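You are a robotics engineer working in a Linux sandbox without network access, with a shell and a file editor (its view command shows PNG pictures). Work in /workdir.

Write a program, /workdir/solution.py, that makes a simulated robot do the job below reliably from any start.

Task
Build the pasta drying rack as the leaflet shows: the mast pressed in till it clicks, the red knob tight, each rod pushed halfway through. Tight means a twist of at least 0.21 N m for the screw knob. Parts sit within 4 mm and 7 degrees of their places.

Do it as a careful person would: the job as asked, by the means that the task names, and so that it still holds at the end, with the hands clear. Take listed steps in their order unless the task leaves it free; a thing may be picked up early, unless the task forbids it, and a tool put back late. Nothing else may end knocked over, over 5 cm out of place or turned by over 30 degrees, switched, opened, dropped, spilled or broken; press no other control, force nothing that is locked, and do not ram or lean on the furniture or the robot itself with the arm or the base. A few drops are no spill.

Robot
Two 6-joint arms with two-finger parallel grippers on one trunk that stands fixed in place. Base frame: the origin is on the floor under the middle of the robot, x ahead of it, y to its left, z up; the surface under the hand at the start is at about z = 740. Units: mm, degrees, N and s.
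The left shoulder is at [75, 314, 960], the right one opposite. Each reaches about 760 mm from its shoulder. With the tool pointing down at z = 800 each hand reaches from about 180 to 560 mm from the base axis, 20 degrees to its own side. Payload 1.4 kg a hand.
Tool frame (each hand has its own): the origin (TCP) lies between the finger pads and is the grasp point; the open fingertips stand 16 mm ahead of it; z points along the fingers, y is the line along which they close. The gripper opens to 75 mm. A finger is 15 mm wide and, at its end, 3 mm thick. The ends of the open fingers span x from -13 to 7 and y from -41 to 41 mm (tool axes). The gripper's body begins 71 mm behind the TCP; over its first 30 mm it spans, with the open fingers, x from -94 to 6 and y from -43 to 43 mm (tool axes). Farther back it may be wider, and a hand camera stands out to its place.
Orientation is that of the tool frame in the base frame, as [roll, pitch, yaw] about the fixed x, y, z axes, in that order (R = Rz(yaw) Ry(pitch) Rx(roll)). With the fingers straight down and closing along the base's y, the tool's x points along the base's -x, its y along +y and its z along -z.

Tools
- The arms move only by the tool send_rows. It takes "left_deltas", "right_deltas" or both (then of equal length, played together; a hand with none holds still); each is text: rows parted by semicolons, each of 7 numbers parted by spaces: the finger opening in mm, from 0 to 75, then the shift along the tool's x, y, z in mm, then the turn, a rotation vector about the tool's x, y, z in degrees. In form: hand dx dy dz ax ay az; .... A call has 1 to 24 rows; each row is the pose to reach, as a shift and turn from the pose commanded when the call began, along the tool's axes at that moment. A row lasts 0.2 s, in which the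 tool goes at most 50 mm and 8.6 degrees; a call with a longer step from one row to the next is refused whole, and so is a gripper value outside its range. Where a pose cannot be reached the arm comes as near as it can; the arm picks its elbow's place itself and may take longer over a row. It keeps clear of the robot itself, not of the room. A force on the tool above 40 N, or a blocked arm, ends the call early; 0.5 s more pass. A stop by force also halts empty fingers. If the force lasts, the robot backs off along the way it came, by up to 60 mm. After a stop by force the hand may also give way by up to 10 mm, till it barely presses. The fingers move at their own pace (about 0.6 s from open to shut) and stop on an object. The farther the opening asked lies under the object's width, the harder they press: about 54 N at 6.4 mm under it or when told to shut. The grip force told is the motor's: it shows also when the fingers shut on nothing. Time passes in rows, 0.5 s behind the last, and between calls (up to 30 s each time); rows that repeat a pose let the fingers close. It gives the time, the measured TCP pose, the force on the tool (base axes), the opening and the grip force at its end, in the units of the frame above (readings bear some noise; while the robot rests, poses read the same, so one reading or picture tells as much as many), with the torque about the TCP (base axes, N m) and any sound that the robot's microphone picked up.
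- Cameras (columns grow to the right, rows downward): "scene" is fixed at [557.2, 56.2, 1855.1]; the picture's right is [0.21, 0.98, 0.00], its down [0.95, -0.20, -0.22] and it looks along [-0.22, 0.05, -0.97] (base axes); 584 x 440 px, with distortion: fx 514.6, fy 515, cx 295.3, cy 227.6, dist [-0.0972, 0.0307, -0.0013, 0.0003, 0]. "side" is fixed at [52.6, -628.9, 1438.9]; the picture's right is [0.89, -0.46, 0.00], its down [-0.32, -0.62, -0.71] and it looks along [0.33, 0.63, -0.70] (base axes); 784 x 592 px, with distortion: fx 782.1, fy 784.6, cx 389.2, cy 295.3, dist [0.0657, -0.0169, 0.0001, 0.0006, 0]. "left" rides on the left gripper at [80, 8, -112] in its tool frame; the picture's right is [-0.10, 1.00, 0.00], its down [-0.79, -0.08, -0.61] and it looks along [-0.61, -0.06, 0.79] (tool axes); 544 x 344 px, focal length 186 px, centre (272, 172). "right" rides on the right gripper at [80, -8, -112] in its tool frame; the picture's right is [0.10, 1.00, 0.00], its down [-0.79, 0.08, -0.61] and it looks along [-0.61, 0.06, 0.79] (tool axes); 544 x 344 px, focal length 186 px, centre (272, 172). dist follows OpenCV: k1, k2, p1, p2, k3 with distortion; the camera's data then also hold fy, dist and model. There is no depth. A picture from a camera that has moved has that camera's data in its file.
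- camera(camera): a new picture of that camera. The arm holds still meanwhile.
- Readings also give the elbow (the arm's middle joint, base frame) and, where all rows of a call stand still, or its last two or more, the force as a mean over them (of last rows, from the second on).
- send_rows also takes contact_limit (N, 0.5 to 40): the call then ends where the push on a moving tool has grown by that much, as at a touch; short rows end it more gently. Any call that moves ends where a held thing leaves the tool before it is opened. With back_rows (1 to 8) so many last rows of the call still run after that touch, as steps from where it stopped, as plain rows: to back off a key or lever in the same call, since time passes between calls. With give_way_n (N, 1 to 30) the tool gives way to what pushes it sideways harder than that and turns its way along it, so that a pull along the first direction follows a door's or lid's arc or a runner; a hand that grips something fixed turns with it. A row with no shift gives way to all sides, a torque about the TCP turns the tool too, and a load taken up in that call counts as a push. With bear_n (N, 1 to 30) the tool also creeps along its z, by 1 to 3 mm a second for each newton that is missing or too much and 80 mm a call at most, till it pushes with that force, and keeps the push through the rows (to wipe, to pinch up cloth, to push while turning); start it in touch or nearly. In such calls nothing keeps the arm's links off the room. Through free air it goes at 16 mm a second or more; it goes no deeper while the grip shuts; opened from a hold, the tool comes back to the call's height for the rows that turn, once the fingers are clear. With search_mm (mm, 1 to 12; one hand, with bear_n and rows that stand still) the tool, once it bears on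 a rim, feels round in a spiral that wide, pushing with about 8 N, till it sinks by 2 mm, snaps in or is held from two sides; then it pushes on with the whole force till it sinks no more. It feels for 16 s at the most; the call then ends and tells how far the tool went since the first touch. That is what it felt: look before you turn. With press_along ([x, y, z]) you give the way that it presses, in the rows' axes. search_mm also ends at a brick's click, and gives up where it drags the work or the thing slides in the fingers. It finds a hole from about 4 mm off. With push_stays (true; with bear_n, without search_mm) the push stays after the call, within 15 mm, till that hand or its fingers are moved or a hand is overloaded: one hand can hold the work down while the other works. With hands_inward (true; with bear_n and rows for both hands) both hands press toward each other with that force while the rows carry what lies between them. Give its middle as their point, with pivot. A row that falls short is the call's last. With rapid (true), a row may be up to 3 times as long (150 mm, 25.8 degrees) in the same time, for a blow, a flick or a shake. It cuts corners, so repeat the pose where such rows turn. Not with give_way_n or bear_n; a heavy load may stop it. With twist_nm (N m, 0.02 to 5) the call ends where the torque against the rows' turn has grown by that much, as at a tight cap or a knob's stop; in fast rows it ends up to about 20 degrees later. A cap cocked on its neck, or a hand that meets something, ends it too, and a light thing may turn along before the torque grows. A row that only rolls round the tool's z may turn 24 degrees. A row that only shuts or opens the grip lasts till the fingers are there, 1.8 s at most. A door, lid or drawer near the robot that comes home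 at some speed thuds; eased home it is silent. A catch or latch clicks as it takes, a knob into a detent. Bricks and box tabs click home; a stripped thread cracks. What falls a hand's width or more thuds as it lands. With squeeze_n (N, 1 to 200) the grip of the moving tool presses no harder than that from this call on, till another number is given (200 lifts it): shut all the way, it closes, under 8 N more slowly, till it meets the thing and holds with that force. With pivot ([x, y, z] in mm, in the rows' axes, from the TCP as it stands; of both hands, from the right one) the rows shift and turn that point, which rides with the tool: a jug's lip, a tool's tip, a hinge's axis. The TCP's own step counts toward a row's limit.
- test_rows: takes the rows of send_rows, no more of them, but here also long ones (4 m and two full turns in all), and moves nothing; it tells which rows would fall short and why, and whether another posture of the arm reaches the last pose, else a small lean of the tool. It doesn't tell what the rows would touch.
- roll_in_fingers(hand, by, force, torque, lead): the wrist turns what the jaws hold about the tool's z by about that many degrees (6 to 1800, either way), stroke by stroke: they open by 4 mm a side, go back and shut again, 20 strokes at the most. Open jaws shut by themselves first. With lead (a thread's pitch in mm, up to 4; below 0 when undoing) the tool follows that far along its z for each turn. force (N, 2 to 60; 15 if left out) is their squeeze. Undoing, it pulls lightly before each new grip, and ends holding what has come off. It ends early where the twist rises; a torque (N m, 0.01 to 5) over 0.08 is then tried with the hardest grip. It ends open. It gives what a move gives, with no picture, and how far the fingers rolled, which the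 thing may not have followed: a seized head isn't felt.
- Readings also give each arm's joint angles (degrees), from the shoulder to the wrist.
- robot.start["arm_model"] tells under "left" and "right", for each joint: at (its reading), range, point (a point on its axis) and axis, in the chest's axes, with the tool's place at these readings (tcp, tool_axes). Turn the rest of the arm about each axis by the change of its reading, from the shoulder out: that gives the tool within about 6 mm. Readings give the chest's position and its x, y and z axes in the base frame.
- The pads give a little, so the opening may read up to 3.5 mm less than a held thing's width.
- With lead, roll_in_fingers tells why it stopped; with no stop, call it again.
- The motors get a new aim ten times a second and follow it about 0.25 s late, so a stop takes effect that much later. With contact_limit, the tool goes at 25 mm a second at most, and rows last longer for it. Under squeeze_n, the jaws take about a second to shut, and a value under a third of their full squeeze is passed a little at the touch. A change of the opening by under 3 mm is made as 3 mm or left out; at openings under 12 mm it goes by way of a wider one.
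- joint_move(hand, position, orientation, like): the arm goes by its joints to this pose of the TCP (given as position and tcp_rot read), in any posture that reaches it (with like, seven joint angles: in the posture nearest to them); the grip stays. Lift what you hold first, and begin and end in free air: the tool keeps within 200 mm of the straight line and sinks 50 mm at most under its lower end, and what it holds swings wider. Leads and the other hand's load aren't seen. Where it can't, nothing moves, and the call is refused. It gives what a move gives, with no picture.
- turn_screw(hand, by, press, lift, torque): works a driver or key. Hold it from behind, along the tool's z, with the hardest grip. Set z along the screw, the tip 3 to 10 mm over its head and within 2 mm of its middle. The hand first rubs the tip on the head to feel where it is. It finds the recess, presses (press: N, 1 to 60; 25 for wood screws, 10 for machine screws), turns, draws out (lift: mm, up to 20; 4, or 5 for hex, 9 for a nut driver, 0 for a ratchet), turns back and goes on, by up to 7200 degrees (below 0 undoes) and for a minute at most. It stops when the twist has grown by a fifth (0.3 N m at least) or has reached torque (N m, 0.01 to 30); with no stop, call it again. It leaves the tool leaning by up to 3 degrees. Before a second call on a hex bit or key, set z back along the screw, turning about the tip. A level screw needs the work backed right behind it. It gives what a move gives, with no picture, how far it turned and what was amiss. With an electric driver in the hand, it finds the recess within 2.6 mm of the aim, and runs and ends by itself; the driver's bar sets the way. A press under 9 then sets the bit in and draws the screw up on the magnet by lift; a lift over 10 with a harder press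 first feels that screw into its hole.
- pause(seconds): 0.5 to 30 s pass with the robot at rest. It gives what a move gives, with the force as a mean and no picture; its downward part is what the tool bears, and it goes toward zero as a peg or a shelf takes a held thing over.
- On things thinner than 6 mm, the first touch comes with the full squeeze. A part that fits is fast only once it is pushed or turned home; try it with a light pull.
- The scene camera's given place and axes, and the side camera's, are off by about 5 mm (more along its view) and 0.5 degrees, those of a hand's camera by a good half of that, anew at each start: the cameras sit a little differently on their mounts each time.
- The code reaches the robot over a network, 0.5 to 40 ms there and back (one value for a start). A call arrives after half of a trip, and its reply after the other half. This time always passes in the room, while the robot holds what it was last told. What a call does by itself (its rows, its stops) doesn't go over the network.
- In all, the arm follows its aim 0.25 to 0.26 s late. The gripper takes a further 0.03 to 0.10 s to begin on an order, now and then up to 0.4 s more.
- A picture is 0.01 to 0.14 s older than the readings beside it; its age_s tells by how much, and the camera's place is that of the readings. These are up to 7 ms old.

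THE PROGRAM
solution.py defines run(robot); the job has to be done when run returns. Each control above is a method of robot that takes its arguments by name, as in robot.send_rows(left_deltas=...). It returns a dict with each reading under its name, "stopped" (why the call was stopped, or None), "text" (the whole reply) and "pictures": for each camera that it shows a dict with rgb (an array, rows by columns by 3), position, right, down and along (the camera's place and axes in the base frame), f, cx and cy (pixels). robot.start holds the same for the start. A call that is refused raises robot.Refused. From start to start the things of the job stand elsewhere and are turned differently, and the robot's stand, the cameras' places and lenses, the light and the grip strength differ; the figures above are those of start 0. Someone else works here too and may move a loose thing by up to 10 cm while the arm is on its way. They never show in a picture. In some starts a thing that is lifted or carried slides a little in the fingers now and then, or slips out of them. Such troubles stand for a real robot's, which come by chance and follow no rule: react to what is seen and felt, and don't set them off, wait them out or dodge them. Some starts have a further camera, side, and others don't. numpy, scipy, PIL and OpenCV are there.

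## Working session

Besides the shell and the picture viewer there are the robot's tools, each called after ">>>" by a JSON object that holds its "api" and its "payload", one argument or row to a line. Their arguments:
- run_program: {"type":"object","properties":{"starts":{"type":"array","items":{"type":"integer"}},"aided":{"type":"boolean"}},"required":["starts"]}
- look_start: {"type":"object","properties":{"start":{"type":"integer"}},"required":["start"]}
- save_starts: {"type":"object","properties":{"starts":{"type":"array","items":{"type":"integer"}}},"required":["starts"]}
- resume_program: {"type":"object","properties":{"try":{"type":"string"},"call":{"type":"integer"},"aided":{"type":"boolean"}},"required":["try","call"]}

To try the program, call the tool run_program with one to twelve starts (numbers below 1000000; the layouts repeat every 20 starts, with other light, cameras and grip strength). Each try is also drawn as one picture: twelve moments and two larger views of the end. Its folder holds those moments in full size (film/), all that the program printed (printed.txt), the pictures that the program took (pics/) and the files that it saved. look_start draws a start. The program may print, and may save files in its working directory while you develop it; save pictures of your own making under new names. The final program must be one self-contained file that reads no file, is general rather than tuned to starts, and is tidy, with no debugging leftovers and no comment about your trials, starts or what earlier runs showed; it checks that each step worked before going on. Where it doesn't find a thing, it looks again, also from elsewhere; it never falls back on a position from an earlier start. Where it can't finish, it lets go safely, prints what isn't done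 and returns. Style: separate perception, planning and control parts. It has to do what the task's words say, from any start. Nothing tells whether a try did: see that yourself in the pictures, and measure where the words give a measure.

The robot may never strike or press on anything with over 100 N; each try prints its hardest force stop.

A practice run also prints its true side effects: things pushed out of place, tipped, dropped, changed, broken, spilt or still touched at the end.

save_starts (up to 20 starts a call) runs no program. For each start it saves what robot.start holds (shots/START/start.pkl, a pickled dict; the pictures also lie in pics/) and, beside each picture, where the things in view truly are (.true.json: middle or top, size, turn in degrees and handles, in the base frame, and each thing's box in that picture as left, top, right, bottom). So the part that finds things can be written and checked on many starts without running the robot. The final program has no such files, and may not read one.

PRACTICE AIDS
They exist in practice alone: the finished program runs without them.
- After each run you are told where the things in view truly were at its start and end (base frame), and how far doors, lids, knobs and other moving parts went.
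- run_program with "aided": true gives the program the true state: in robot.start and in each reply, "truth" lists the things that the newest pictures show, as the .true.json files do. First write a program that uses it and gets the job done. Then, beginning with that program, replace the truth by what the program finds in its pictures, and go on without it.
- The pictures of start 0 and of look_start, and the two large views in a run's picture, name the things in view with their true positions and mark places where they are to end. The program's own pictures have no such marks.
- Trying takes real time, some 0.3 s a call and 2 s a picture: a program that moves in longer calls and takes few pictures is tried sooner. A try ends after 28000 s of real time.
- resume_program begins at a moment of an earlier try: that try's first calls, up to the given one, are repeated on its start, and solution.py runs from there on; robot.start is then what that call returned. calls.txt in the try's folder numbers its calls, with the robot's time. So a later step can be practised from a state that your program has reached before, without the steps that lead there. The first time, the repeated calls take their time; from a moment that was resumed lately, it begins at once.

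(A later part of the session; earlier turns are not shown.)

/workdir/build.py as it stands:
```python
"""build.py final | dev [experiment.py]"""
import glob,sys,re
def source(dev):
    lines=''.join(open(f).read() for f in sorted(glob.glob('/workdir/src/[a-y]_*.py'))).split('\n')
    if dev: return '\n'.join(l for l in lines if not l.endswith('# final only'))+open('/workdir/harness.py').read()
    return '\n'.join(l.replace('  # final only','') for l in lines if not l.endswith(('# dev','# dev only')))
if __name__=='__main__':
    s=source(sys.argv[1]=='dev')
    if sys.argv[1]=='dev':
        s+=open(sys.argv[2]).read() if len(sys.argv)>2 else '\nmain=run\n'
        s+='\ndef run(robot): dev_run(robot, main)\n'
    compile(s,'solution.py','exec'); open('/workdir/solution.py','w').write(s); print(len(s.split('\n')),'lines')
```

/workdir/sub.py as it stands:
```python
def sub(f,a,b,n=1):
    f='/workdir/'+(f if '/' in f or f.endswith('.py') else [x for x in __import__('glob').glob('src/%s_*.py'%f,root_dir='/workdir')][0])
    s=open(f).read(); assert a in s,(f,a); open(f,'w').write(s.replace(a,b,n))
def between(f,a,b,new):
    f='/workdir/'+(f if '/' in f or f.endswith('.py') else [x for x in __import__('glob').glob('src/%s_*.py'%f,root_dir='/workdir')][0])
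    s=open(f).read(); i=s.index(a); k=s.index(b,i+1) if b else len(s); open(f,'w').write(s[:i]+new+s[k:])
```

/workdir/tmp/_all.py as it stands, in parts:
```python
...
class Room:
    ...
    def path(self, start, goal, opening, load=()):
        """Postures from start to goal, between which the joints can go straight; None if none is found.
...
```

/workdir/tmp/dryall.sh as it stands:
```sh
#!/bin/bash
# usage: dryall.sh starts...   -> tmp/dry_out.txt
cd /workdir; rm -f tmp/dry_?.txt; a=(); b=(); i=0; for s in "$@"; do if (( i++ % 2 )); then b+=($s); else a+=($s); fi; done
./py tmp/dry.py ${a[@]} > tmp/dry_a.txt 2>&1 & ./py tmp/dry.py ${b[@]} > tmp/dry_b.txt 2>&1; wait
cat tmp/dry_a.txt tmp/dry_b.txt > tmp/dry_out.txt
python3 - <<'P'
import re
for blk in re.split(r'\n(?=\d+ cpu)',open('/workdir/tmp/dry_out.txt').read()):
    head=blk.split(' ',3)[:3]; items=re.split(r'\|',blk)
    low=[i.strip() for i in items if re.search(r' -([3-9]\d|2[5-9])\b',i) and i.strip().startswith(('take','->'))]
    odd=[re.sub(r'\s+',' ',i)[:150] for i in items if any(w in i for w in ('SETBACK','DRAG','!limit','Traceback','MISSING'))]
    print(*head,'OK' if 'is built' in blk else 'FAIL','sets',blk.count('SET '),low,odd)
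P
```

```bash
cd /workdir; sed -n 23,45p tmp/dry_out.txt | cut -c1-200; cat src/g_grasps.py | sed -n 1,260p
```

```text
  File "/workdir/tmp/_all.py", line 1404, in best_of
    return max(filter(None, plans), default=None, key=lambda plan: plan.score)
  File "/workdir/tmp/_all.py", line 1481, in <genexpr>
    return best_of(best_delivery(room.without([body]), body, grips.rated(pick_merits(room, body.pose @ grips.poses, grips.widths)),
                   ~~~~~~~~~~~~~^^^^^^^^^^^^^^^^^^^^^^^^^^^^^^^^^^^^^^^^^^^^^^^^^^^^^^^^^^^^^^^^^^^^^^^^^^^^^^^^^^^^^^^^^^^^^^^^^^^
                                 destination) for room in rooms)
                                 ^^^^^^^^^^^^
  File "/workdir/tmp/_all.py", line 1457, in best_delivery
    worths = grips.worths[grip_of] + destination.worths[variant_of] + destination.ease(hand, angles)
                                                                      ~~~~~~~~~~~~~~~~^^^^^^^^^^^^^^
  File "/workdir/tmp/_all.py", line 1651, in ease
    gaps = Room(hand, [STAND]).clearance(seated + 1.2 * leads, 28)
  File "/workdir/tmp/_all.py", line 1210, in clearance
    low, high = middles.min((0, 1)), middles.max((0, 1))
                ~~~~~~~~~~~^^^^^^^^
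    return umr_minimum(a, axis, None, out, keepdims, initial, where)
ValueError: zero-size array to reduction operation minimum which has no identity
 ['attempt', 'raise_mast', 'mount', 'fetch', 'best_plan', 'best_of', '<genexpr>', 'best_delivery', 'ease', 'clearance', '_amin']|
    SETBACK at 'press the mast in': zero-size array to reduction operation minimum which has no identity Traceback (most recent call last):
  File "/workdir/tmp/_all.py", line 3058, in attempt
    step()
    ~~~~^^


# =====================================================================================
# Planning: grips, and where a gripped part can be taken
# =====================================================================================

HOVER, RISE = 45.0, 28.0
TILTS = np.array([-44, -35, -25, -15, -5, 5, 15, 22, 29, 35, 40, 45, 50, 55])
HOPELESS = -50


def tool_axes(azimuth, tilt):
    """The tool pointing down, then leaning by tilt so that it points toward the azimuth."""
    return rot_z(azimuth) @ rot_y(180 - tilt)


def bearing(side, point):
    """The direction from a shoulder to a point."""
    return heading(point[:2] - SHOULDERS[side][:2, 3])


def stations(body):
    """Where a lying part may be gripped: (way along it from its middle, drawback)."""
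    upright = abs(body.pose[2, 2]) > 0.7
    if body.kind == "mast":
        return [(z - MAST_LENGTH / 2, abs(z - 140) / 25) for z in (45, 75, 105, 130, 150)]
    if body.kind == "rod":
        return [(s * sign, drawback) for s, drawback in ((0, 0), (45, 1), (56, 0), (105, 2), (116, 4)) for sign in (1, -1)][1:]
    if body.kind in BLOCK_LENGTH:
        end = BLOCK_LENGTH[body.kind] / 2
        return [(s * sign, s / 30) for s in sorted({0, 16, 26, 34, end - 8}) for sign in ((1, -1) if s else (1,))]
    return [(0, 0)] if upright or body.kind == "spacer" else [(1, 0)]


class Grips(collections.namedtuple("Grips", "poses widths worths")):
    """Tool poses in a part's frame, with the part's width between the fingers and what each grip is worth."""

    def only(self, chosen):
        return Grips(*(column[chosen] for column in self))

    def rated(self, merits):
        return Grips(self.poses, self.widths, self.worths + merits).only(self.worths + merits > HOPELESS)


def grips_from_above(body):
    """Ways to grip a lying part."""
    pose, size = body.pose, body.shape.size
    corners, upright = place(pose, body.shape.corners), abs(pose[2, 2]) > 0.7
    along = pose[:3, 0 if upright or body.kind in BLOCK_LENGTH else 2]
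    step = 180 if not upright or body.kind in BLOCK_LENGTH else 90 if body.kind == "spacer" else 15
    top = corners[:, 2].max() - TABLE_Z
    depth = {"rod": max(top - 15, 1.5), "collar": 1.3, "knob": 7.0}.get(body.kind, 3.5)
    rows = []
    for azimuth, (way, drawback), tilt in itertools.product(heading(along) + np.arange(0, 360, step), stations(body), TILTS):
        axes = tool_axes(azimuth, tilt)
        corner = np.clip(tilt / 4 - 1.5, -9, 6)
        sunk = -min(place(axes, [(6 - corner, 0, 0), (-9 - corner, 0, 0)])[:, 2])
        for height in (depth, top - 10) if not -30 < tilt < 50 and top - 10 > depth + 4 else (depth,):
            tip = np.r_[(body.middle + way * along)[:2], TABLE_Z + height + sunk]
            width = size[np.abs(axes[:3, 1] @ pose[:3, :3]).argmax()]
            rows.append((shift(*tip) @ axes @ shift(-corner, 0, -16), width, -drawback - 4 * (height > depth)))
    tools, widths, worths = map(np.array, zip(*rows))
    return Grips(inverse(pose) @ tools, widths, worths)


def open_width(width):
    return min(MAX_OPENING, width + (22 if width > 20 else 13))


class Destination:
    """Where a part is to go: for each variant, the poses that it passes, from hovering to seated.

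    It has to be carried through the least of them; it may meet what is in touch.
    """

    def __init__(self, poses, touch=(), least=None, worths=None, base=None):
        self.base, self.touch = base or Frame(shift()), list(touch)
        self.local = inverse(self.base.pose) @ np.asarray(poses)
        self.least = self.local.shape[1] if least is None else least
        self.worths = np.zeros(len(self.local)) if worths is None else np.asarray(worths)

    @property
    def poses(self):
        return self.base.pose @ self.local

    def ease(self, hand, angles):
        """What each row of the arm's postures is worth."""
        return -0.7 * slackness(angles[:, -1])


Plan = collections.namedtuple("Plan", "score side grip width variant reached")


def best_of(plans):
    return max(filter(None, plans), default=None, key=lambda plan: plan.score)


def merit(leeway, clearance):
    """What the room left to the joints (degrees) and round the arm (mm) is worth."""
    worth = -20 * np.exp(-leeway / 6) - 16 * np.exp(-np.clip(clearance, 0, None) / 5)
    return np.where((leeway > 1.5) & (clearance > 0), worth, 2 * HOPELESS)


def merits_along(room, tools, opening):
    """For each row of tool poses, how well the empty hand can go through them."""
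    angles = room.hand.angles_for(tools)
    leeway, clearance = room.hand.leeway(angles).min(1), np.full(len(tools), -1.0)
    if (leeway > 1.5).any():
        clearance[leeway > 1.5] = room.clearance(angles[leeway > 1.5], opening, floor=False).reshape(-1, tools.shape[1]).min(1)
    return merit(leeway, clearance) - 0.7 * slackness(angles[:, 0])


def way_up(tools):
    """The three poses by which a hand leaves the table: straight up at first, then also away from the robot's stand."""
    hovers = shift(0, 0, HOVER) @ tools
    hovers[..., 0, 3] += np.clip(230 - hovers[..., 0, 3], 0, HOVER)
    return np.stack([tools, shift(0, 0, RISE) @ tools, hovers], -3)


def pick_merits(room, tools, widths):
    """For each tool pose, how well the arm can come down to it and lift a part."""
    merits, widths = np.zeros(len(tools)), np.broadcast_to(widths, len(tools))
    for width in np.unique(widths):
        merits[widths == width] = merits_along(room, way_up(tools[widths == width]), open_width(width))
    return merits


def graspability(rooms, body, gone=(), also=()):
    """What the best grip on a lying part is worth, with some bodies gone and others added."""
    grips = grips_from_above(body)
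    return max((pick_merits(room.without(gone, also), body.pose @ grips.poses, grips.widths) + grips.worths).max() for room in rooms)


def hindrance(rooms, body, neighbours):
    """The neighbour that has to go before the lying part can be gripped well; None if it doesn't depend on them."""
    near = [one for one in neighbours if 0 < np.linalg.norm(one.middle - body.middle) < 220]
    if not near or graspability(rooms, body, near) < max(graspability(rooms, body) + 8, HOPELESS):
        return None
    return max(near, key=lambda one: graspability(rooms, body, [one]) - np.linalg.norm(one.middle - body.middle) / 50)


def best_delivery(room, body, grips, destination, batches=12):
    """The best pair of a grip and a variant of the destination. None if none will do."""
    hand, least = room.hand, destination.least
    angles = hand.angles_for(destination.poses[None] @ grips.poses[:, None, None]).reshape(-1, destination.poses.shape[1], 6)
    grip_of, variant_of = np.divmod(np.arange(len(angles)), len(destination.poses))
    leeway = np.minimum.accumulate(hand.leeway(angles), axis=1)
    worths = grips.worths[grip_of] + destination.worths[variant_of] + destination.ease(hand, angles)
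    hopes = merit(leeway[:, least - 1], FAR) + worths
    order = np.argsort(-hopes)
    best = Plan(1.8 * HOPELESS, *[None] * 5)
    for batch in np.split(order[:100 * batches], range(100, min(len(order), 100 * batches), 100)):
        batch = batch[hopes[batch] > best.score + 0.5]
        if not len(batch):
            break
        clearance = room.clearance(angles[batch, least - 1], grips.widths[grip_of[batch]].max() + 4, floor=False)
        bounds = merit(leeway[batch, least - 1], clearance) + worths[batch]
        for k, bound in sorted(zip(batch, bounds), key=lambda pair: -pair[1])[:25]:
            if bound > best.score + 0.5:
                grip, width = grips.poses[grip_of[k]], grips.widths[grip_of[k]]
                clearance = room.clearance(angles[k], width + 4, load_balls(body, inverse(grip)), destination.touch, False)
                merits = merit(leeway[k], np.minimum.accumulate(clearance))[least - 1:]
                merits = merits - 3.0 * np.arange(len(merits))[::-1] + worths[k]
                if merits.max() > best.score:
                    best = Plan(merits.max(), hand.side, grip, width, variant_of[k], least + merits.argmax())
    return best if best.side else None


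def best_plan(rooms, body, destination):
    """The best way, with either arm, to take a lying part to the destination in one go."""
    grips = grips_from_above(body)
    return best_of(best_delivery(room.without([body]), body, grips.rated(pick_merits(room, body.pose @ grips.poses, grips.widths)),
                                 destination) for room in rooms)


def free_spots(table, bodies):
    """Places on the table that have some room round them."""
    low, high = np.maximum(table[0] + 50, (230, -500)), np.minimum(table[1] - 50, (640, 560))
    spots = np.stack(np.meshgrid(*(np.arange(a, b, 40) for a, b in zip(low, high)), TABLE_Z + 8), -1).reshape(-1, 3)
    gaps = [solid.clearance(place(inverse(body.pose), spots)) for body in bodies if body.kind not in ("table", "walls")
            for solid in body.shape.solids]
    return spots[np.min(gaps, 0) > 45]


def inland(table, body, poses):
    """How far within the table's edges the body would lie at the poses."""
    corners = body.shape.corners @ np.swapaxes(poses[..., :2, :3], -1, -2) + poses[..., None, :2, 3]
    return np.minimum(corners - table[0], table[1] - corners).min((-2, -1))


def onward_offers(room, body, lie, spots, destination, table):
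    """(worth, x, y, yaw) for places from which this arm can take the part to the destination, with flat and with steep grips."""
    sample, offers = body.at(lie.at(0, 0, 0)), []
    grips = grips_from_above(sample)
    lens_heights = (sample.pose @ grips.poses @ (*tool_balls("left", 0)[-1, :3], 1))[:, 2] - TABLE_Z
    grips = grips.rated(merit(90, lens_heights - 19))
    leans = np.digitize(-(sample.pose @ grips.poses)[:, 2, 0], np.sin(np.radians([-30, -10, 25])))
    for plan in filter(None, (best_delivery(room, sample, grips.only(leans == lean), destination, 4) for lean in np.unique(leans))):
        azimuth, offs = heading(-(sample.pose @ plan.grip)[:3, 0]), (0, -30, 30, -65, 65)
        options = [(*spot[:2], bearing(plan.side, spot) + off - azimuth) for spot in spots for off in offs]
        poses = np.array([lie.at(*option) for option in options])
        merits = pick_merits(room, poses @ plan.grip, plan.width) + 2 * HOPELESS * (inland(table, body, poses) < 20)
        best = merits.reshape(len(spots), -1).argmax(1) + len(offs) * np.arange(len(spots))
        offers += sorted((merits[k] + plan.score, *options[k]) for k in best if merits[k] > HOPELESS)[-30:]
    return offers


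def table_lies(kind):
    """The ways for a part to lie on the bare table, the steadiest first."""
    return [lie for lie in LIES if lie.kind == kind and lie.lift == 0]


class Staging(Destination):
    """Places on the table at which a part is to lie in one way."""

    def __init__(self, lie, poses, worths):
        super().__init__(np.stack([shift(0, 0, HOVER) @ poses, poses], 1), worths=worths)
        self.lie = lie


def staging(rooms, body, lie, destination, table, keep_clear=()):
    """Places on the table for a part to wait: best those from which it can go to the destination, then those near them."""
    rooms = [room.without([body], keep_clear) for room in rooms]
    spots = free_spots(table, rooms[0].bodies)
    offers = [offer for room in rooms if destination and len(spots) for offer in onward_offers(room, body, lie, spots, destination, table)]
    if not (offers if destination else len(spots)):
        return None
    offers = sorted(offers, reverse=True)[:120]
    ideal = offers[0][1:3] if offers else (500, 300)
    distances = np.linalg.norm(spots[:, :2] - ideal, axis=1)
    offers += [(-45 * bool(offers) - distances[k] / 25, *spots[k, :2], bearing("left", spots[k]) + off)
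               for k in np.argsort(distances)[::3] for off in np.arange(0, lie.period or 1, 60)]
    alike = [(yaw, rot_z(roll)) for yaw in np.arange(0, 360, lie.period or 90) for roll in range(0, 360, 90 if body.kind == "mast" else 360)]
    poses = np.array([lie.at(x, y, yaw + extra) @ roll for _, x, y, yaw in offers for extra, roll in alike])
    worths, safe = np.repeat([offer[0] for offer in offers], len(alike)), inland(table, body, poses) > 19
    return Staging(lie, poses[safe], worths[safe]) if safe.any() else None


Move = collections.namedtuple("Move", "score part plan places")


def best_move(rooms, body, lying, destination, table, keep_clear=()):
    """The best way to lay a lying part elsewhere. One that has tipped over is righted if that can be done."""
    for lie in table_lies(body.kind)[:1 if lying.usual else None]:
        places = staging(rooms, body, lie, destination, table, keep_clear)
        if plan := places and best_plan(rooms, body, places):
            return Move(plan.score, body, plan, places)
    return None


Drag = collections.namedtuple("Drag", "score side tool way force bumps")


def hooking_tools(body, azimuth):
    """Poses at which the shut fingertips reach toward the azimuth, to just behind a lying part or onto its top.

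    Each comes with the force to bear down with, and with its drawback.
    """
    corners, ahead, rows = place(body.pose, body.shape.corners), rot_z(azimuth)[:2, 0], []
    rim, top = ConvexHull(corners[:, :2]).equations, corners[:, 2].max()
```

```bash
cd /workdir; grep -n "def clearance" -A32 src/f_room.py; grep -n "class PressFit" -A26 src/g_grasps.py
```

```text
51:    def clearance(self, angles, opening, load=(), touch=(), floor=True):
52-        """For each posture the least gap, less an allowance for the bulky parts.
53-
54-        The load may meet what is in touch. Without floor, the fingertips and the load may meet the table.
55-        """
56-        angles = np.reshape(angles, (-1, 6))
57-        if len(angles) > 300:
58-            return np.concatenate([self.clearance(part, opening, load, touch, floor) for part in np.array_split(angles, 2)])
59-        middles, radii = arm_balls(self.hand, np.nan_to_num(angles), opening, load)
60-        number = np.arange(len(radii))
61-        first_link = len(radii) - sum(len(balls) for balls in LINK_BALLS.values())
62-        is_load, is_link = (number >= first_link - len(load)) & (number < first_link), number >= first_link
63-        upper_arm = is_link & (number < first_link + len(LINK_BALLS[1]))
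64-        is_tip = (number < FINGER_BALLS) & (radii < 4.2)
65-        radii = radii + np.where(is_link, 8, np.where(is_load | (number < FINGER_BALLS), 0, 2))
66-        gaps, squares = np.full(middles.shape[:2], FAR), (middles ** 2).sum(-1)
67-        low, high = middles.min((0, 1)), middles.max((0, 1))
68-        for body, middle, radius, planes in self.solids:
69-            if np.linalg.norm(middle - np.clip(middle, low, high)) < radius + FAR + radii.max():
70-                near = squares - 2 * middles @ middle + middle @ middle < (radius + radii + FAR) ** 2
71-                near[:, (is_load & (body in touch)) | (upper_arm & (body is STAND))] = False
72-                if body.kind == "table" and not floor:
73-                    near[:, is_load | is_tip] = False
74-                near = np.nonzero(near)
75-                gaps[near] = np.minimum(gaps[near], (planes[:, :3] @ middles[near].T + planes[:, 3:]).max(0) - radii[near[1]])
76-        far_out = is_load | ((number < first_link - len(load)) & (number >= first_link - len(load) - 3))
77-        for mine, own in ((far_out, is_link), ((number < first_link) & (number % 3 == 0), upper_arm)):
78-            between = np.linalg.norm(middles[:, mine, None] - middles[:, None, own], axis=-1) - radii[own]
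79-            gaps[:, mine] = np.minimum(gaps[:, mine], between.min(-1) - radii[mine] + TRANSIT_MARGIN)
80-        gaps = np.min([gaps.min(1), *((travel(angles, barred) - 30) / 2 for barred in self.hand.barred)], axis=0)
81-        return np.where(np.isnan(angles).any(1), -99.0, gaps)
82-
83-    def path(self, start, goal, opening, load=()):
335:class PressFit(Socket):
336-    """An upright socket that takes a firm push, for which the arm must not have to aim too far on, or into its stand."""
337-
338-    def ease(self, hand, angles):
339-        seated = np.nan_to_num(angles[:, -1])
340-        points, axes = joint_lines(hand.parent.pose @ links(seated))
341-        leads = (cross(self.base.middle - points, -EZ * SNAP_FORCE / 1000) * axes).sum(-1) / JOINT_STIFFNESS
342-        gaps = Room(hand, [STAND]).clearance(seated + 1.2 * leads, 28)
343-        return super().ease(hand, angles) - np.maximum(np.abs(leads).max(-1) - 10, 0) - np.maximum(-10 - gaps, 0) / 2
344-
345-
346-def flipped(kind):
347-    """The part upside down in the same room."""
348-    return shift(0, 0, SHAPES[kind].size[2]) @ rot_x(180)
349-
350-
351-def into_foot(foot):
352-    heights = FOOT_HEIGHT + np.array([35, 5, -TENON])
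353-    return PressFit(foot, TENON, [[foot.pose @ shift(0, 0, z) @ rot_z(yaw) for z in heights] for yaw in range(0, 360, 90)], [foot])
354-
355-
356-def onto_mast(mast, level, yaws, touch):
357-    """Down the mast to a seat. The last stretch may be left to the part's weight if the hand has no room for it."""
358-    kind, seat = STACK[level], SEATS[level]
359-    depth = (MAST_LENGTH if seat >= SHAFT_TOP else SHAFT_TOP) - seat
360-    if kind == "knob":
361-        steps = [shift(0, 0, MAST_LENGTH + 22), shift(0, 0, seat), shift(0, 0, seat) @ rot_z(-FIRST_STROKE)]
```

```bash
cd /workdir; cat > tmp/ed39.py <<'EOF'
import sys; sys.path.insert(0,'/workdir')
from sub import *
sub('f','''        if len(angles) > 300:''','''        if not len(angles):
            return np.zeros(0)
        if len(angles) > 300:''')
EOF
python3 tmp/ed39.py; time tmp/dryall.sh 0 1 2 4 5 7 8 10 11 13 14 15 16 18 19 35 2>&1 | cut -c1-220
```

```text
0 cpu 23 OK sets 1 [] []
2 cpu 25 OK sets 1 [] []
5 cpu 40 OK sets 2 [] ['DRAG spacer [746.00 84.00] [-117.00 26.00] -27 3']
8 cpu 28 OK sets 3 ['take spacer l -27'] []
11 cpu 29 OK sets 3 [] ['DRAG medium block [697.00 266.00] [-102.00 -63.00] -24 0']
14 cpu 23 OK sets 2 [] []
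16 cpu 25 OK sets 1 [] []
19 cpu 23 OK sets 1 [] []
1 cpu 26 OK sets 1 [] ['DRAG short block [210.00 246.00] [70.00 -2.00] -31 3']
4 cpu 28 OK sets 0 [] []
7 cpu 34 OK sets 3 [] []
10 cpu 28 OK sets 2 [] []
13 cpu 24 OK sets 1 [] []
15 cpu 39 OK sets 2 [] []
18 cpu 41 OK sets 3 [] []
35 cpu 43 OK sets 2 [] []
real	4m30.753s
user	8m0.263s
sys	0m1.932s
```

```bash
cd /workdir; python3 build.py dev; cp -r src tmp/src_034; df -h . | tail -1; du -sh runs
```

```text
3233 lines
/dev/vda        252G   10G   72G  13% /
8.2G	runs
```

>>> {"api": "run_program", "payload": {
  "starts": [86,89,90,91,92,95,96,97,100,103,104,107]
}}

```text
start 86: the program ran to its end; ended at 1297 s after 873 calls; force stops 0; side effects: none; picture: runs/034_start86/film.png
truly, at the start (base frame, mm): marble foot middle [583.0, -31.0, 755.0], turned 2.0 degrees; short cross block middle [454.0, -120.0, 752.0], turned -115.0 degrees; drying rod middle [522.0, -267.0, 757.0], turned -70.0 degrees; drying rod middle [534.0, -301.0, 757.0], turned -70.0 degrees; square spacer middle [342.0, 282.0, 753.0], turned 167.0 degrees; medium cross block middle [542.0, 242.0, 752.0], turned 7.0 degrees; drying rod middle [546.0, -335.0, 757.0], turned -70.0 degrees; drying rod middle [559.0, -368.0, 757.0], turned -70.0 degrees; square spacer middle [463.0, 386.0, 753.0], turned 53.0 degrees; long cross block middle [576.0, 415.0, 752.0], turned -167.0 degrees; drying rod middle [571.0, -402.0, 757.0], turned -70.0 degrees; drying rod middle [584.0, -436.0, 757.0], turned -70.0 degrees; round collar middle [625.0, 153.0, 744.0], turned -14.0 degrees; rack mast middle [500.0, 92.0, 754.0], turned -91.0 degrees; screw knob middle [417.0, -19.0, 753.0], turned -175.0 degrees; rod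 rest middle [553.0, -352.0, 749.0], turned -70.0 degrees
truly, at the end (base frame, mm): marble foot middle [391.0, 44.0, 755.0], turned 6.0 degrees; short cross block middle [391.0, 43.0, 932.0], turned 95.0 degrees; drying rod middle [395.0, 16.0, 931.0], turned -85.0 degrees; drying rod middle [350.0, 40.0, 981.0], turned 4.0 degrees; square spacer middle [392.0, 43.0, 1007.0], turned 93.0 degrees; medium cross block middle [392.0, 43.0, 982.0], turned 4.0 degrees; drying rod middle [388.0, 99.0, 1031.0], turned -87.0 degrees; drying rod middle [395.0, -13.0, 1031.0], turned -87.0 degrees; square spacer middle [392.0, 44.0, 957.0], turned 5.0 degrees; long cross block middle [391.0, 43.0, 1032.0], turned 93.0 degrees; drying rod middle [434.0, 46.0, 981.0], turned 4.0 degrees; drying rod middle [389.0, 71.0, 931.0], turned -85.0 degrees; round collar middle [392.0, 43.0, 1048.0], turned -30.0 degrees; rack mast middle [391.0, 44.0, 910.0], turned -175.0 degrees; screw knob middle [391.0, 44.0, 1066.0], turned 137.0 degrees
The knob holds against a twist of 0.39 N m.
The rack is built.

start 89: the program ran to its end; ended at 1212 s after 803 calls; force stops 0; side effects: none; picture: runs/034_start89/film.png
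truly, at the start (base frame, mm): marble foot middle [488.0, -90.0, 755.0], turned 10.0 degrees; short cross block middle [593.0, 419.0, 752.0], turned -139.0 degrees; drying rod middle [547.0, -261.0, 757.0], turned -92.0 degrees; drying rod middle [545.0, -297.0, 757.0], turned -92.0 degrees; square spacer middle [730.0, 254.0, 753.0], turned 57.0 degrees; medium cross block middle [467.0, 216.0, 752.0], turned 10.0 degrees; drying rod middle [544.0, -333.0, 757.0], turned -92.0 degrees; drying rod middle [543.0, -369.0, 757.0], turned -92.0 degrees; square spacer middle [605.0, 165.0, 753.0], turned 135.0 degrees; long cross block middle [391.0, 352.0, 752.0], turned -80.0 degrees; drying rod middle [541.0, -405.0, 757.0], turned -92.0 degrees; drying rod middle [540.0, -441.0, 757.0], turned -92.0 degrees; round collar middle [350.0, -43.0, 744.0], turned -126.0 degrees; rack mast middle [514.0, 102.0, 754.0], turned -90.0 degrees; screw knob middle [532.0, 51.0, 753.0], turned -3.0 degrees; rod rest middle [543.0, -351.0, 749.0], turned -92.0 degrees
truly, at the end (base frame, mm): marble foot middle [381.0, 6.0, 755.0], turned -1.0 degrees; short cross block middle [381.0, 6.0, 932.0], turned 87.0 degrees; drying rod middle [339.0, 9.0, 981.0], turned -4.0 degrees; drying rod middle [388.0, 62.0, 1031.0], turned -96.0 degrees; square spacer middle [381.0, 6.0, 1007.0], turned -5.0 degrees; medium cross block middle [381.0, 6.0, 982.0], turned -4.0 degrees; drying rod middle [376.0, -50.0, 1031.0], turned -96.0 degrees; drying rod middle [423.0, 3.0, 981.0], turned -4.0 degrees; square spacer middle [381.0, 6.0, 957.0], turned -3.0 degrees; long cross block middle [381.0, 6.0, 1032.0], turned -96.0 degrees; drying rod middle [380.0, -22.0, 931.0], turned -93.0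 degrees; drying rod middle [382.0, 34.0, 931.0], turned -93.0 degrees; round collar middle [381.0, 6.0, 1048.0], turned 152.0 degrees; rack mast middle [381.0, 6.0, 910.0], turned -92.0 degrees; screw knob middle [381.0, 6.0, 1066.0], turned -31.0 degrees
The knob holds against a twist of 0.38 N m.
The rack is built.

start 90: the program ran to its end; ended at 1918 s after 1184 calls; force stops 0; side effects: none; picture: runs/034_start90/film.png
truly, at the start (base frame, mm): marble foot middle [470.0, 76.0, 755.0], turned -101.0 degrees; short cross block middle [397.0, 549.0, 752.0], turned 72.0 degrees; drying rod middle [385.0, -144.0, 757.0], turned -96.0 degrees; drying rod middle [381.0, -180.0, 757.0], turned -96.0 degrees; square spacer middle [358.0, 446.0, 753.0], turned -173.0 degrees; medium cross block middle [321.0, 53.0, 752.0], turned 87.0 degrees; drying rod middle [377.0, -216.0, 757.0], turned -96.0 degrees; drying rod middle [373.0, -252.0, 757.0], turned -96.0 degrees; square spacer middle [585.0, 402.0, 753.0], turned 94.0 degrees; long cross block middle [331.0, 305.0, 752.0], turned 135.0 degrees; drying rod middle [369.0, -287.0, 757.0], turned -96.0 degrees; drying rod middle [365.0, -323.0, 757.0], turned -96.0 degrees; round collar middle [581.0, 286.0, 744.0], turned 39.0 degrees; rack mast middle [414.0, 202.0, 754.0], turned -90.0 degrees; screw knob middle [541.0, -64.0, 753.0], turned -101.0 degrees; rod rest middle [375.0, -234.0, 749.0], turned -96.0 degrees
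truly, at the end (base frame, mm): marble foot middle [354.0, 51.0, 755.0], turned -103.0 degrees; short cross block middle [354.0, 51.0, 932.0], turned -102.0 degrees; drying rod middle [360.0, 78.0, 931.0], turned -102.0 degrees; drying rod middle [395.0, 41.0, 981.0], turned -13.0 degrees; square spacer middle [354.0, 51.0, 1007.0], turned 166.0 degrees; medium cross block middle [354.0, 51.0, 982.0], turned 167.0 degrees; drying rod middle [339.0, -3.0, 1031.0], turned -106.0 degrees; drying rod middle [348.0, 23.0, 931.0], turned -102.0 degrees; square spacer middle [354.0, 51.0, 957.0], turned 77.0 degrees; long cross block middle [354.0, 51.0, 1032.0], turned 74.0 degrees; drying rod middle [313.0, 60.0, 981.0], turned -13.0 degrees; drying rod middle [370.0, 105.0, 1031.0], turned 74.0 degrees; round collar middle [354.0, 52.0, 1048.0], turned -50.0 degrees; rack mast middle [354.0, 51.0, 910.0], turned -103.0 degrees; screw knob middle [354.0, 51.0, 1066.0], turned 30.0 degrees
The knob holds against a twist of 0.29 N m.
The rack is built.

start 91: the program ran to its end; ended at 1304 s after 902 calls; force stops 0; side effects: none; picture: runs/034_start91/film.png
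truly, at the start (base frame, mm): marble foot middle [598.0, -76.0, 755.0], turned -37.0 degrees; short cross block middle [527.0, 136.0, 752.0], turned 7.0 degrees; drying rod middle [467.0, -270.0, 757.0], turned -69.0 degrees; drying rod middle [480.0, -304.0, 757.0], turned -69.0 degrees; square spacer middle [526.0, 253.0, 753.0], turned 131.0 degrees; medium cross block middle [697.0, 266.0, 752.0], turned -81.0 degrees; drying rod middle [492.0, -338.0, 757.0], turned -69.0 degrees; drying rod middle [505.0, -372.0, 757.0], turned -69.0 degrees; square spacer middle [551.0, 196.0, 753.0], turned 86.0 degrees; long cross block middle [405.0, 205.0, 752.0], turned -87.0 degrees; drying rod middle [517.0, -405.0, 757.0], turned -69.0 degrees; drying rod middle [530.0, -439.0, 757.0], turned -69.0 degrees; round collar middle [627.0, 335.0, 744.0], turned 100.0 degrees; rack mast middle [519.0, 62.0, 754.0], turned -89.0 degrees; screw knob middle [416.0, -75.0, 753.0], turned -3.0 degrees; rod rest middle [498.0, -355.0, 749.0], turned -69.0 degrees
truly, at the end (base frame, mm): marble foot middle [407.0, 36.0, 755.0], turned -84.0 degrees; short cross block middle [407.0, 36.0, 932.0], turned -84.0 degrees; drying rod middle [404.0, 92.0, 1031.0], turned -85.0 degrees; drying rod middle [366.0, 31.0, 981.0], turned 6.0 degrees; square spacer middle [407.0, 36.0, 957.0], turned -174.0 degrees; medium cross block middle [408.0, 36.0, 982.0], turned 6.0 degrees; drying rod middle [413.0, -19.0, 1031.0], turned -85.0 degrees; drying rod middle [450.0, 41.0, 981.0], turned 6.0 degrees; square spacer middle [407.0, 36.0, 1007.0], turned -175.0 degrees; long cross block middle [408.0, 36.0, 1032.0], turned -85.0 degrees; drying rod middle [405.0, 64.0, 931.0], turned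 -84.0 degrees; drying rod middle [411.0, 8.0, 931.0], turned -84.0 degrees; round collar middle [408.0, 36.0, 1048.0], turned 64.0 degrees; rack mast middle [407.0, 36.0, 910.0], turned -85.0 degrees; screw knob middle [407.0, 36.0, 1066.0], turned -2.0 degrees; rod rest middle [499.0, -356.0, 749.0], turned -70.0 degrees
The knob holds against a twist of 0.34 N m.
The rack is built.

start 92: the program ran to its end; ended at 1875 s after 1190 calls; force stops 0; side effects: none; picture: runs/034_start92/film.png
truly, at the start (base frame, mm): marble foot middle [531.0, -51.0, 755.0], turned 174.0 degrees; short cross block middle [689.0, 61.0, 752.0], turned 3.0 degrees; drying rod middle [517.0, -171.0, 757.0], turned -91.0 degrees; drying rod middle [516.0, -207.0, 757.0], turned -91.0 degrees; square spacer middle [552.0, 251.0, 753.0], turned 72.0 degrees; medium cross block middle [545.0, 90.0, 752.0], turned -169.0 degrees; drying rod middle [516.0, -243.0, 757.0], turned -91.0 degrees; drying rod middle [515.0, -279.0, 757.0], turned -91.0 degrees; square spacer middle [444.0, 288.0, 753.0], turned 80.0 degrees; long cross block middle [491.0, 496.0, 752.0], turned 160.0 degrees; drying rod middle [515.0, -315.0, 757.0], turned -91.0 degrees; drying rod middle [514.0, -351.0, 757.0], turned -91.0 degrees; round collar middle [545.0, 388.0, 744.0], turned 21.0 degrees; rack mast middle [547.0, 182.0, 754.0], turned -83.0 degrees; screw knob middle [405.0, -47.0, 753.0], turned 84.0 degrees; rod rest middle [516.0, -261.0, 749.0], turned -91.0 degrees
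truly, at the end (base frame, mm): marble foot middle [389.0, 56.0, 755.0], turned 179.0 degrees; short cross block middle [390.0, 56.0, 932.0], turned -91.0 degrees; drying rod middle [390.0, 84.0, 931.0], turned -91.0 degrees; drying rod middle [431.0, 54.0, 981.0], turned -1.0 degrees; square spacer middle [390.0, 56.0, 957.0], turned -90.0 degrees; medium cross block middle [389.0, 56.0, 982.0], turned 179.0 degrees; drying rod middle [390.0, 0.0, 1031.0], turned -89.0 degrees; drying rod middle [389.0, 112.0, 1031.0], turned -89.0 degrees; square spacer middle [390.0, 56.0, 1007.0], turned 1.0 degrees; long cross block middle [390.0, 56.0, 1032.0], turned 91.0 degrees; drying rod middle [389.0, 28.0, 931.0], turned -91.0 degrees; drying rod middle [347.0, 58.0, 981.0], turned -1.0 degrees; round collar middle [389.0, 57.0, 1048.0], turned -81.0 degrees; rack mast middle [389.0, 56.0, 910.0], turned 179.0 degrees; screw knob middle [389.0, 56.0, 1066.0], turned -118.0 degrees; rod rest middle [516.0, -262.0, 749.0], turned -91.0 degrees
The knob holds against a twist of 0.38 N m.
The rack is built.

start 95: the program ran to its end; ended at 1911 s after 1228 calls; force stops 0; side effects: none; picture: runs/034_start95/film.png
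truly, at the start (base frame, mm): marble foot middle [539.0, -101.0, 755.0], turned 48.0 degrees; short cross block middle [507.0, 374.0, 752.0], turned -82.0 degrees; drying rod middle [487.0, -269.0, 757.0], turned -78.0 degrees; drying rod middle [494.0, -304.0, 757.0], turned -78.0 degrees; square spacer middle [288.0, 207.0, 753.0], turned -61.0 degrees; medium cross block middle [533.0, 253.0, 752.0], turned 34.0 degrees; drying rod middle [501.0, -339.0, 757.0], turned -78.0 degrees; drying rod middle [509.0, -374.0, 757.0], turned -78.0 degrees; square spacer middle [399.0, 312.0, 753.0], turned -142.0 degrees; long cross block middle [385.0, 158.0, 752.0], turned 55.0 degrees; drying rod middle [516.0, -410.0, 757.0], turned -78.0 degrees; drying rod middle [523.0, -445.0, 757.0], turned -78.0 degrees; round collar middle [559.0, 112.0, 744.0], turned 56.0 degrees; rack mast middle [435.0, 44.0, 754.0], turned -94.0 degrees; screw knob middle [397.0, -164.0, 753.0], turned -3.0 degrees; rod rest middle [505.0, -357.0, 749.0], turned -78.0 degrees
truly, at the end (base frame, mm): marble foot middle [352.0, 2.0, 755.0], turned 79.0 degrees; short cross block middle [352.0, 2.0, 932.0], turned 80.0 degrees; drying rod middle [357.0, 29.0, 931.0], turned -100.0 degrees; drying rod middle [310.0, 9.0, 981.0], turned -10.0 degrees; square spacer middle [351.0, 2.0, 1007.0], turned -101.0 degrees; medium cross block middle [351.0, 2.0, 982.0], turned -10.0 degrees; drying rod middle [348.0, -26.0, 931.0], turned -100.0 degrees; drying rod middle [340.0, -53.0, 1031.0], turned -101.0 degrees; square spacer middle [351.0, 1.0, 957.0], turned -101.0 degrees; long cross block middle [351.0, 2.0, 1032.0], turned 79.0 degrees; drying rod middle [393.0, -5.0, 981.0], turned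 -10.0 degrees; drying rod middle [363.0, 56.0, 1031.0], turned -101.0 degrees; round collar middle [352.0, 1.0, 1048.0], turned -27.0 degrees; rack mast middle [352.0, 2.0, 910.0], turned -11.0 degrees; screw knob middle [352.0, 2.0, 1066.0], turned 141.0 degrees
The knob holds against a twist of 0.38 N m.
The rack is built.

start 96: the program ran to its end; ended at 1296 s after 931 calls; force stops 0; side effects: none; picture: runs/034_start96/film.png
truly, at the start (base frame, mm): marble foot middle [477.0, -34.0, 755.0], turned -123.0 degrees; short cross block middle [355.0, 171.0, 752.0], turned 74.0 degrees; drying rod middle [456.0, -252.0, 757.0], turned -62.0 degrees; drying rod middle [473.0, -283.0, 757.0], turned -62.0 degrees; square spacer middle [497.0, 227.0, 753.0], turned 84.0 degrees; medium cross block middle [756.0, 265.0, 752.0], turned 165.0 degrees; drying rod middle [490.0, -315.0, 757.0], turned -62.0 degrees; drying rod middle [506.0, -347.0, 757.0], turned -62.0 degrees; square spacer middle [472.0, 320.0, 753.0], turned 160.0 degrees; long cross block middle [486.0, 449.0, 752.0], turned 16.0 degrees; drying rod middle [523.0, -379.0, 757.0], turned -62.0 degrees; drying rod middle [540.0, -411.0, 757.0], turned -62.0 degrees; round collar middle [594.0, 365.0, 744.0], turned -94.0 degrees; rack mast middle [569.0, 134.0, 754.0], turned -85.0 degrees; screw knob middle [630.0, 21.0, 753.0], turned -108.0 degrees; rod rest middle [498.0, -331.0, 749.0], turned -62.0 degrees
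truly, at the end (base frame, mm): marble foot middle [368.0, 27.0, 755.0], turned -94.0 degrees; short cross block middle [367.0, 27.0, 932.0], turned 85.0 degrees; drying rod middle [325.0, 30.0, 981.0], turned -5.0 degrees; drying rod middle [369.0, 54.0, 931.0], turned 85.0 degrees; square spacer middle [368.0, 27.0, 957.0], turned 85.0 degrees; medium cross block middle [368.0, 27.0, 982.0], turned 175.0 degrees; drying rod middle [363.0, -29.0, 1031.0], turned -94.0 degrees; drying rod middle [373.0, 83.0, 1031.0], turned -95.0 degrees; square spacer middle [368.0, 27.0, 1007.0], turned 86.0 degrees; long cross block middle [368.0, 27.0, 1032.0], turned -95.0 degrees; drying rod middle [366.0, -1.0, 931.0], turned -95.0 degrees; drying rod middle [410.0, 22.0, 981.0], turned -5.0 degrees; round collar middle [368.0, 28.0, 1048.0], turned 175.0 degrees; rack mast middle [368.0, 27.0, 910.0], turned -94.0 degrees; screw knob middle [368.0, 27.0, 1066.0], turned -105.0 degrees
The knob holds against a twist of 0.31 N m.
The rack is built.

start 97: the program ran to its end; ended at 1206 s after 801 calls; force stops 0; side effects: none; picture: runs/034_start97/film.png
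truly, at the start (base frame, mm): marble foot middle [356.0, 77.0, 755.0], turned -119.0 degrees; short cross block middle [492.0, 337.0, 752.0], turned -89.0 degrees; drying rod middle [366.0, -86.0, 757.0], turned -105.0 degrees; drying rod middle [356.0, -121.0, 757.0], turned -105.0 degrees; square spacer middle [463.0, 458.0, 753.0], turned -11.0 degrees; medium cross block middle [601.0, 388.0, 752.0], turned -157.0 degrees; drying rod middle [347.0, -155.0, 757.0], turned -105.0 degrees; drying rod middle [337.0, -190.0, 757.0], turned -105.0 degrees; square spacer middle [401.0, 263.0, 753.0], turned 142.0 degrees; long cross block middle [309.0, 426.0, 752.0], turned -41.0 degrees; drying rod middle [328.0, -225.0, 757.0], turned -105.0 degrees; drying rod middle [318.0, -260.0, 757.0], turned -105.0 degrees; round collar middle [420.0, 552.0, 744.0], turned 7.0 degrees; rack mast middle [377.0, 207.0, 754.0], turned -90.0 degrees; screw knob middle [496.0, 125.0, 753.0], turned -120.0 degrees; rod rest middle [342.0, -173.0, 749.0], turned -105.0 degrees
truly, at the end (base frame, mm): marble foot middle [361.0, 40.0, 755.0], turned -85.0 degrees; short cross block middle [361.0, 40.0, 932.0], turned 95.0 degrees; drying rod middle [366.0, -16.0, 1031.0], turned -85.0 degrees; drying rod middle [363.0, 12.0, 931.0], turned -85.0 degrees; square spacer middle [361.0, 40.0, 957.0], turned -85.0 degrees; medium cross block middle [361.0, 40.0, 982.0], turned -174.0 degrees; drying rod middle [359.0, 68.0, 931.0], turned -85.0 degrees; drying rod middle [357.0, 95.0, 1031.0], turned 95.0 degrees; square spacer middle [361.0, 40.0, 1007.0], turned 5.0 degrees; long cross block middle [361.0, 40.0, 1032.0], turned -85.0 degrees; drying rod middle [319.0, 36.0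, 981.0], turned 6.0 degrees; drying rod middle [403.0, 44.0, 981.0], turned -174.0 degrees; round collar middle [361.0, 40.0, 1048.0], turned -108.0 degrees; rack mast middle [361.0, 40.0, 910.0], turned -175.0 degrees; screw knob middle [361.0, 40.0, 1066.0], turned -89.0 degrees; rod rest middle [342.0, -173.0, 749.0], turned -105.0 degrees
The knob holds against a twist of 0.35 N m.
The rack is built.

start 100: the program ran to its end; ended at 1365 s after 959 calls; force stops 0; side effects: none; picture: runs/034_start100/film.png
truly, at the start (base frame, mm): marble foot middle [339.0, 57.0, 755.0], turned -92.0 degrees; short cross block middle [257.0, 535.0, 752.0], turned -126.0 degrees; drying rod middle [365.0, -129.0, 757.0], turned -85.0 degrees; drying rod middle [368.0, -164.0, 757.0], turned -85.0 degrees; square spacer middle [594.0, 291.0, 753.0], turned -112.0 degrees; medium cross block middle [478.0, 370.0, 752.0], turned -177.0 degrees; drying rod middle [372.0, -200.0, 757.0], turned -85.0 degrees; drying rod middle [375.0, -236.0, 757.0], turned -85.0 degrees; square spacer middle [336.0, 441.0, 753.0], turned 122.0 degrees; long cross block middle [297.0, 297.0, 752.0], turned -51.0 degrees; drying rod middle [378.0, -272.0, 757.0], turned -85.0 degrees; drying rod middle [382.0, -308.0, 757.0], turned -85.0 degrees; round collar middle [602.0, 411.0, 744.0], turned 123.0 degrees; rack mast middle [364.0, 180.0, 754.0], turned -83.0 degrees; screw knob middle [505.0, -13.0, 753.0], turned 36.0 degrees; rod rest middle [373.0, -218.0, 749.0], turned -85.0 degrees
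truly, at the end (base frame, mm): marble foot middle [343.0, 32.0, 755.0], turned -89.0 degrees; short cross block middle [343.0, 32.0, 932.0], turned 91.0 degrees; drying rod middle [344.0, 60.0, 931.0], turned 91.0 degrees; drying rod middle [385.0, 32.0, 981.0], turned 0.0 degrees; square spacer middle [343.0, 32.0, 957.0], turned 91.0 degrees; medium cross block middle [343.0, 31.0, 982.0], turned -180.0 degrees; drying rod middle [343.0, -25.0, 1031.0], turned -90.0 degrees; drying rod middle [344.0, 88.0, 1031.0], turned 90.0 degrees; square spacer middle [344.0, 32.0, 1007.0], turned 89.0 degrees; long cross block middle [344.0, 31.0, 1032.0], turned -90.0 degrees; drying rod middle [344.0, 4.0, 931.0], turned -89.0 degrees; drying rod middle [301.0, 32.0, 981.0], turned 0.0 degrees; round collar middle [343.0, 31.0, 1048.0], turned 19.0 degrees; rack mast middle [343.0, 32.0, 910.0], turned -179.0 degrees; screw knob middle [343.0, 32.0, 1066.0], turned -17.0 degrees; rod rest middle [374.0, -219.0, 749.0], turned -85.0 degrees
The knob holds against a twist of 0.41 N m.
The rack is built.

start 103: the program ran to its end; ended at 1174 s after 820 calls; force stops 0; side effects: none; picture: runs/034_start103/film.png
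truly, at the start (base frame, mm): marble foot middle [559.0, -19.0, 755.0], turned 107.0 degrees; short cross block middle [528.0, 462.0, 752.0], turned 162.0 degrees; drying rod middle [417.0, -178.0, 757.0], turned -89.0 degrees; drying rod middle [418.0, -214.0, 757.0], turned -89.0 degrees; square spacer middle [304.0, 256.0, 753.0], turned -21.0 degrees; medium cross block middle [580.0, 213.0, 752.0], turned 36.0 degrees; drying rod middle [418.0, -250.0, 757.0], turned -89.0 degrees; drying rod middle [419.0, -286.0, 757.0], turned -89.0 degrees; square spacer middle [342.0, 388.0, 753.0], turned 108.0 degrees; long cross block middle [376.0, 246.0, 752.0], turned -79.0 degrees; drying rod middle [420.0, -322.0, 757.0], turned -89.0 degrees; drying rod middle [420.0, -358.0, 757.0], turned -89.0 degrees; round collar middle [476.0, 332.0, 744.0], turned 60.0 degrees; rack mast middle [465.0, 114.0, 754.0], turned -91.0 degrees; screw knob middle [389.0, -7.0, 753.0], turned -116.0 degrees; rod rest middle [419.0, -268.0, 749.0], turned -89.0 degrees
truly, at the end (base frame, mm): marble foot middle [363.0, 51.0, 755.0], turned 89.0 degrees; short cross block middle [363.0, 51.0, 932.0], turned 91.0 degrees; drying rod middle [363.0, 80.0, 931.0], turned -89.0 degrees; drying rod middle [363.0, 24.0, 931.0], turned -89.0 degrees; square spacer middle [363.0, 52.0, 957.0], turned -90.0 degrees; medium cross block middle [363.0, 51.0, 982.0], turned -1.0 degrees; drying rod middle [361.0, -4.0, 1031.0], turned -91.0 degrees; drying rod middle [363.0, 107.0, 1031.0], turned -91.0 degrees; square spacer middle [363.0, 51.0, 1007.0], turned -90.0 degrees; long cross block middle [363.0, 52.0, 1032.0], turned -91.0 degrees; drying rod middle [321.0, 52.0, 981.0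], turned -1.0 degrees; drying rod middle [405.0, 52.0, 981.0], turned -1.0 degrees; round collar middle [363.0, 52.0, 1048.0], turned 56.0 degrees; rack mast middle [363.0, 51.0, 910.0], turned -91.0 degrees; screw knob middle [363.0, 51.0, 1066.0], turned -126.0 degrees; rod rest middle [419.0, -268.0, 749.0], turned -89.0 degrees
The knob holds against a twist of 0.32 N m.
The rack is built.

start 104: the program ran to its end; ended at 1807 s after 1104 calls; force stops 0; side effects: none; picture: runs/034_start104/film.png
truly, at the start (base frame, mm): marble foot middle [421.0, 24.0, 755.0], turned -82.0 degrees; short cross block middle [393.0, 246.0, 752.0], turned 158.0 degrees; drying rod middle [474.0, -134.0, 757.0], turned -80.0 degrees; drying rod middle [480.0, -170.0, 757.0], turned -80.0 degrees; square spacer middle [595.0, 337.0, 753.0], turned -145.0 degrees; medium cross block middle [489.0, 270.0, 752.0], turned 71.0 degrees; drying rod middle [487.0, -205.0, 757.0], turned -80.0 degrees; drying rod middle [494.0, -241.0, 757.0], turned -80.0 degrees; square spacer middle [530.0, 519.0, 753.0], turned -140.0 degrees; long cross block middle [361.0, 388.0, 752.0], turned 41.0 degrees; drying rod middle [500.0, -276.0, 757.0], turned -80.0 degrees; drying rod middle [507.0, -311.0, 757.0], turned -80.0 degrees; round collar middle [632.0, 236.0, 744.0], turned 12.0 degrees; rack mast middle [464.0, 152.0, 754.0], turned -90.0 degrees; screw knob middle [297.0, 271.0, 753.0], turned 49.0 degrees; rod rest middle [490.0, -223.0, 749.0], turned -80.0 degrees
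truly, at the end (base frame, mm): marble foot middle [370.0, 48.0, 755.0], turned -92.0 degrees; short cross block middle [370.0, 47.0, 932.0], turned 88.0 degrees; drying rod middle [370.0, 75.0, 931.0], turned -92.0 degrees; drying rod middle [369.0, 20.0, 931.0], turned -92.0 degrees; square spacer middle [370.0, 48.0, 957.0], turned 178.0 degrees; medium cross block middle [370.0, 48.0, 982.0], turned -2.0 degrees; drying rod middle [368.0, -8.0, 1031.0], turned -93.0 degrees; drying rod middle [371.0, 104.0, 1031.0], turned -93.0 degrees; square spacer middle [370.0, 48.0, 1007.0], turned 87.0 degrees; long cross block middle [370.0, 48.0, 1032.0], turned -93.0 degrees; drying rod middle [327.0, 50.0, 981.0], turned -2.0 degrees; drying rod middle [411.0, 45.0, 981.0], turned -2.0 degrees; round collar middle [370.0, 49.0, 1048.0], turned -101.0 degrees; rack mast middle [370.0, 48.0, 910.0], turned -93.0 degrees; screw knob middle [370.0, 48.0, 1066.0], turned 146.0 degrees
The knob holds against a twist of 0.41 N m.
The rack is built.

start 107: the program ran to its end; ended at 1266 s after 825 calls; force stops 0; side effects: none; picture: runs/034_start107/film.png
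truly, at the start (base frame, mm): marble foot middle [381.0, -48.0, 755.0], turned -178.0 degrees; short cross block middle [363.0, 208.0, 752.0], turned -4.0 degrees; drying rod middle [415.0, -260.0, 757.0], turned -103.0 degrees; drying rod middle [407.0, -295.0, 757.0], turned -103.0 degrees; square spacer middle [360.0, 448.0, 753.0], turned -85.0 degrees; medium cross block middle [618.0, 222.0, 752.0], turned 12.0 degrees; drying rod middle [399.0, -330.0, 757.0], turned -103.0 degrees; drying rod middle [391.0, -365.0, 757.0], turned -103.0 degrees; square spacer middle [240.0, 226.0, 753.0], turned 127.0 degrees; long cross block middle [464.0, 329.0, 752.0], turned 4.0 degrees; drying rod middle [383.0, -400.0, 757.0], turned -103.0 degrees; drying rod middle [375.0, -436.0, 757.0], turned -103.0 degrees; round collar middle [258.0, 304.0, 744.0], turned 16.0 degrees; rack mast middle [341.0, 104.0, 754.0], turned -96.0 degrees; screw knob middle [221.0, -27.0, 753.0], turned -45.0 degrees; rod rest middle [395.0, -348.0, 749.0], turned -103.0 degrees
truly, at the end (base frame, mm): marble foot middle [346.0, 16.0, 755.0], turned 176.0 degrees; short cross block middle [346.0, 16.0, 932.0], turned 87.0 degrees; drying rod middle [347.0, 44.0, 931.0], turned -93.0 degrees; drying rod middle [305.0, 18.0, 981.0], turned -4.0 degrees; square spacer middle [346.0, 15.0, 957.0], turned 177.0 degrees; medium cross block middle [347.0, 15.0, 982.0], turned -4.0 degrees; drying rod middle [351.0, 72.0, 1031.0], turned 87.0 degrees; drying rod middle [343.0, -40.0, 1031.0], turned -93.0 degrees; square spacer middle [347.0, 16.0, 1007.0], turned 87.0 degrees; long cross block middle [347.0, 16.0, 1032.0], turned -93.0 degrees; drying rod middle [345.0, -12.0, 931.0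], turned -93.0 degrees; drying rod middle [389.0, 12.0, 981.0], turned -4.0 degrees; round collar middle [347.0, 16.0, 1048.0], turned -19.0 degrees; rack mast middle [346.0, 16.0, 910.0], turned -93.0 degrees; screw knob middle [346.0, 16.0, 1066.0], turned -127.0 degrees; rod rest middle [395.0, -348.0, 749.0], turned -103.0 degrees
The knob holds against a twist of 0.37 N m.
The rack is built.
```

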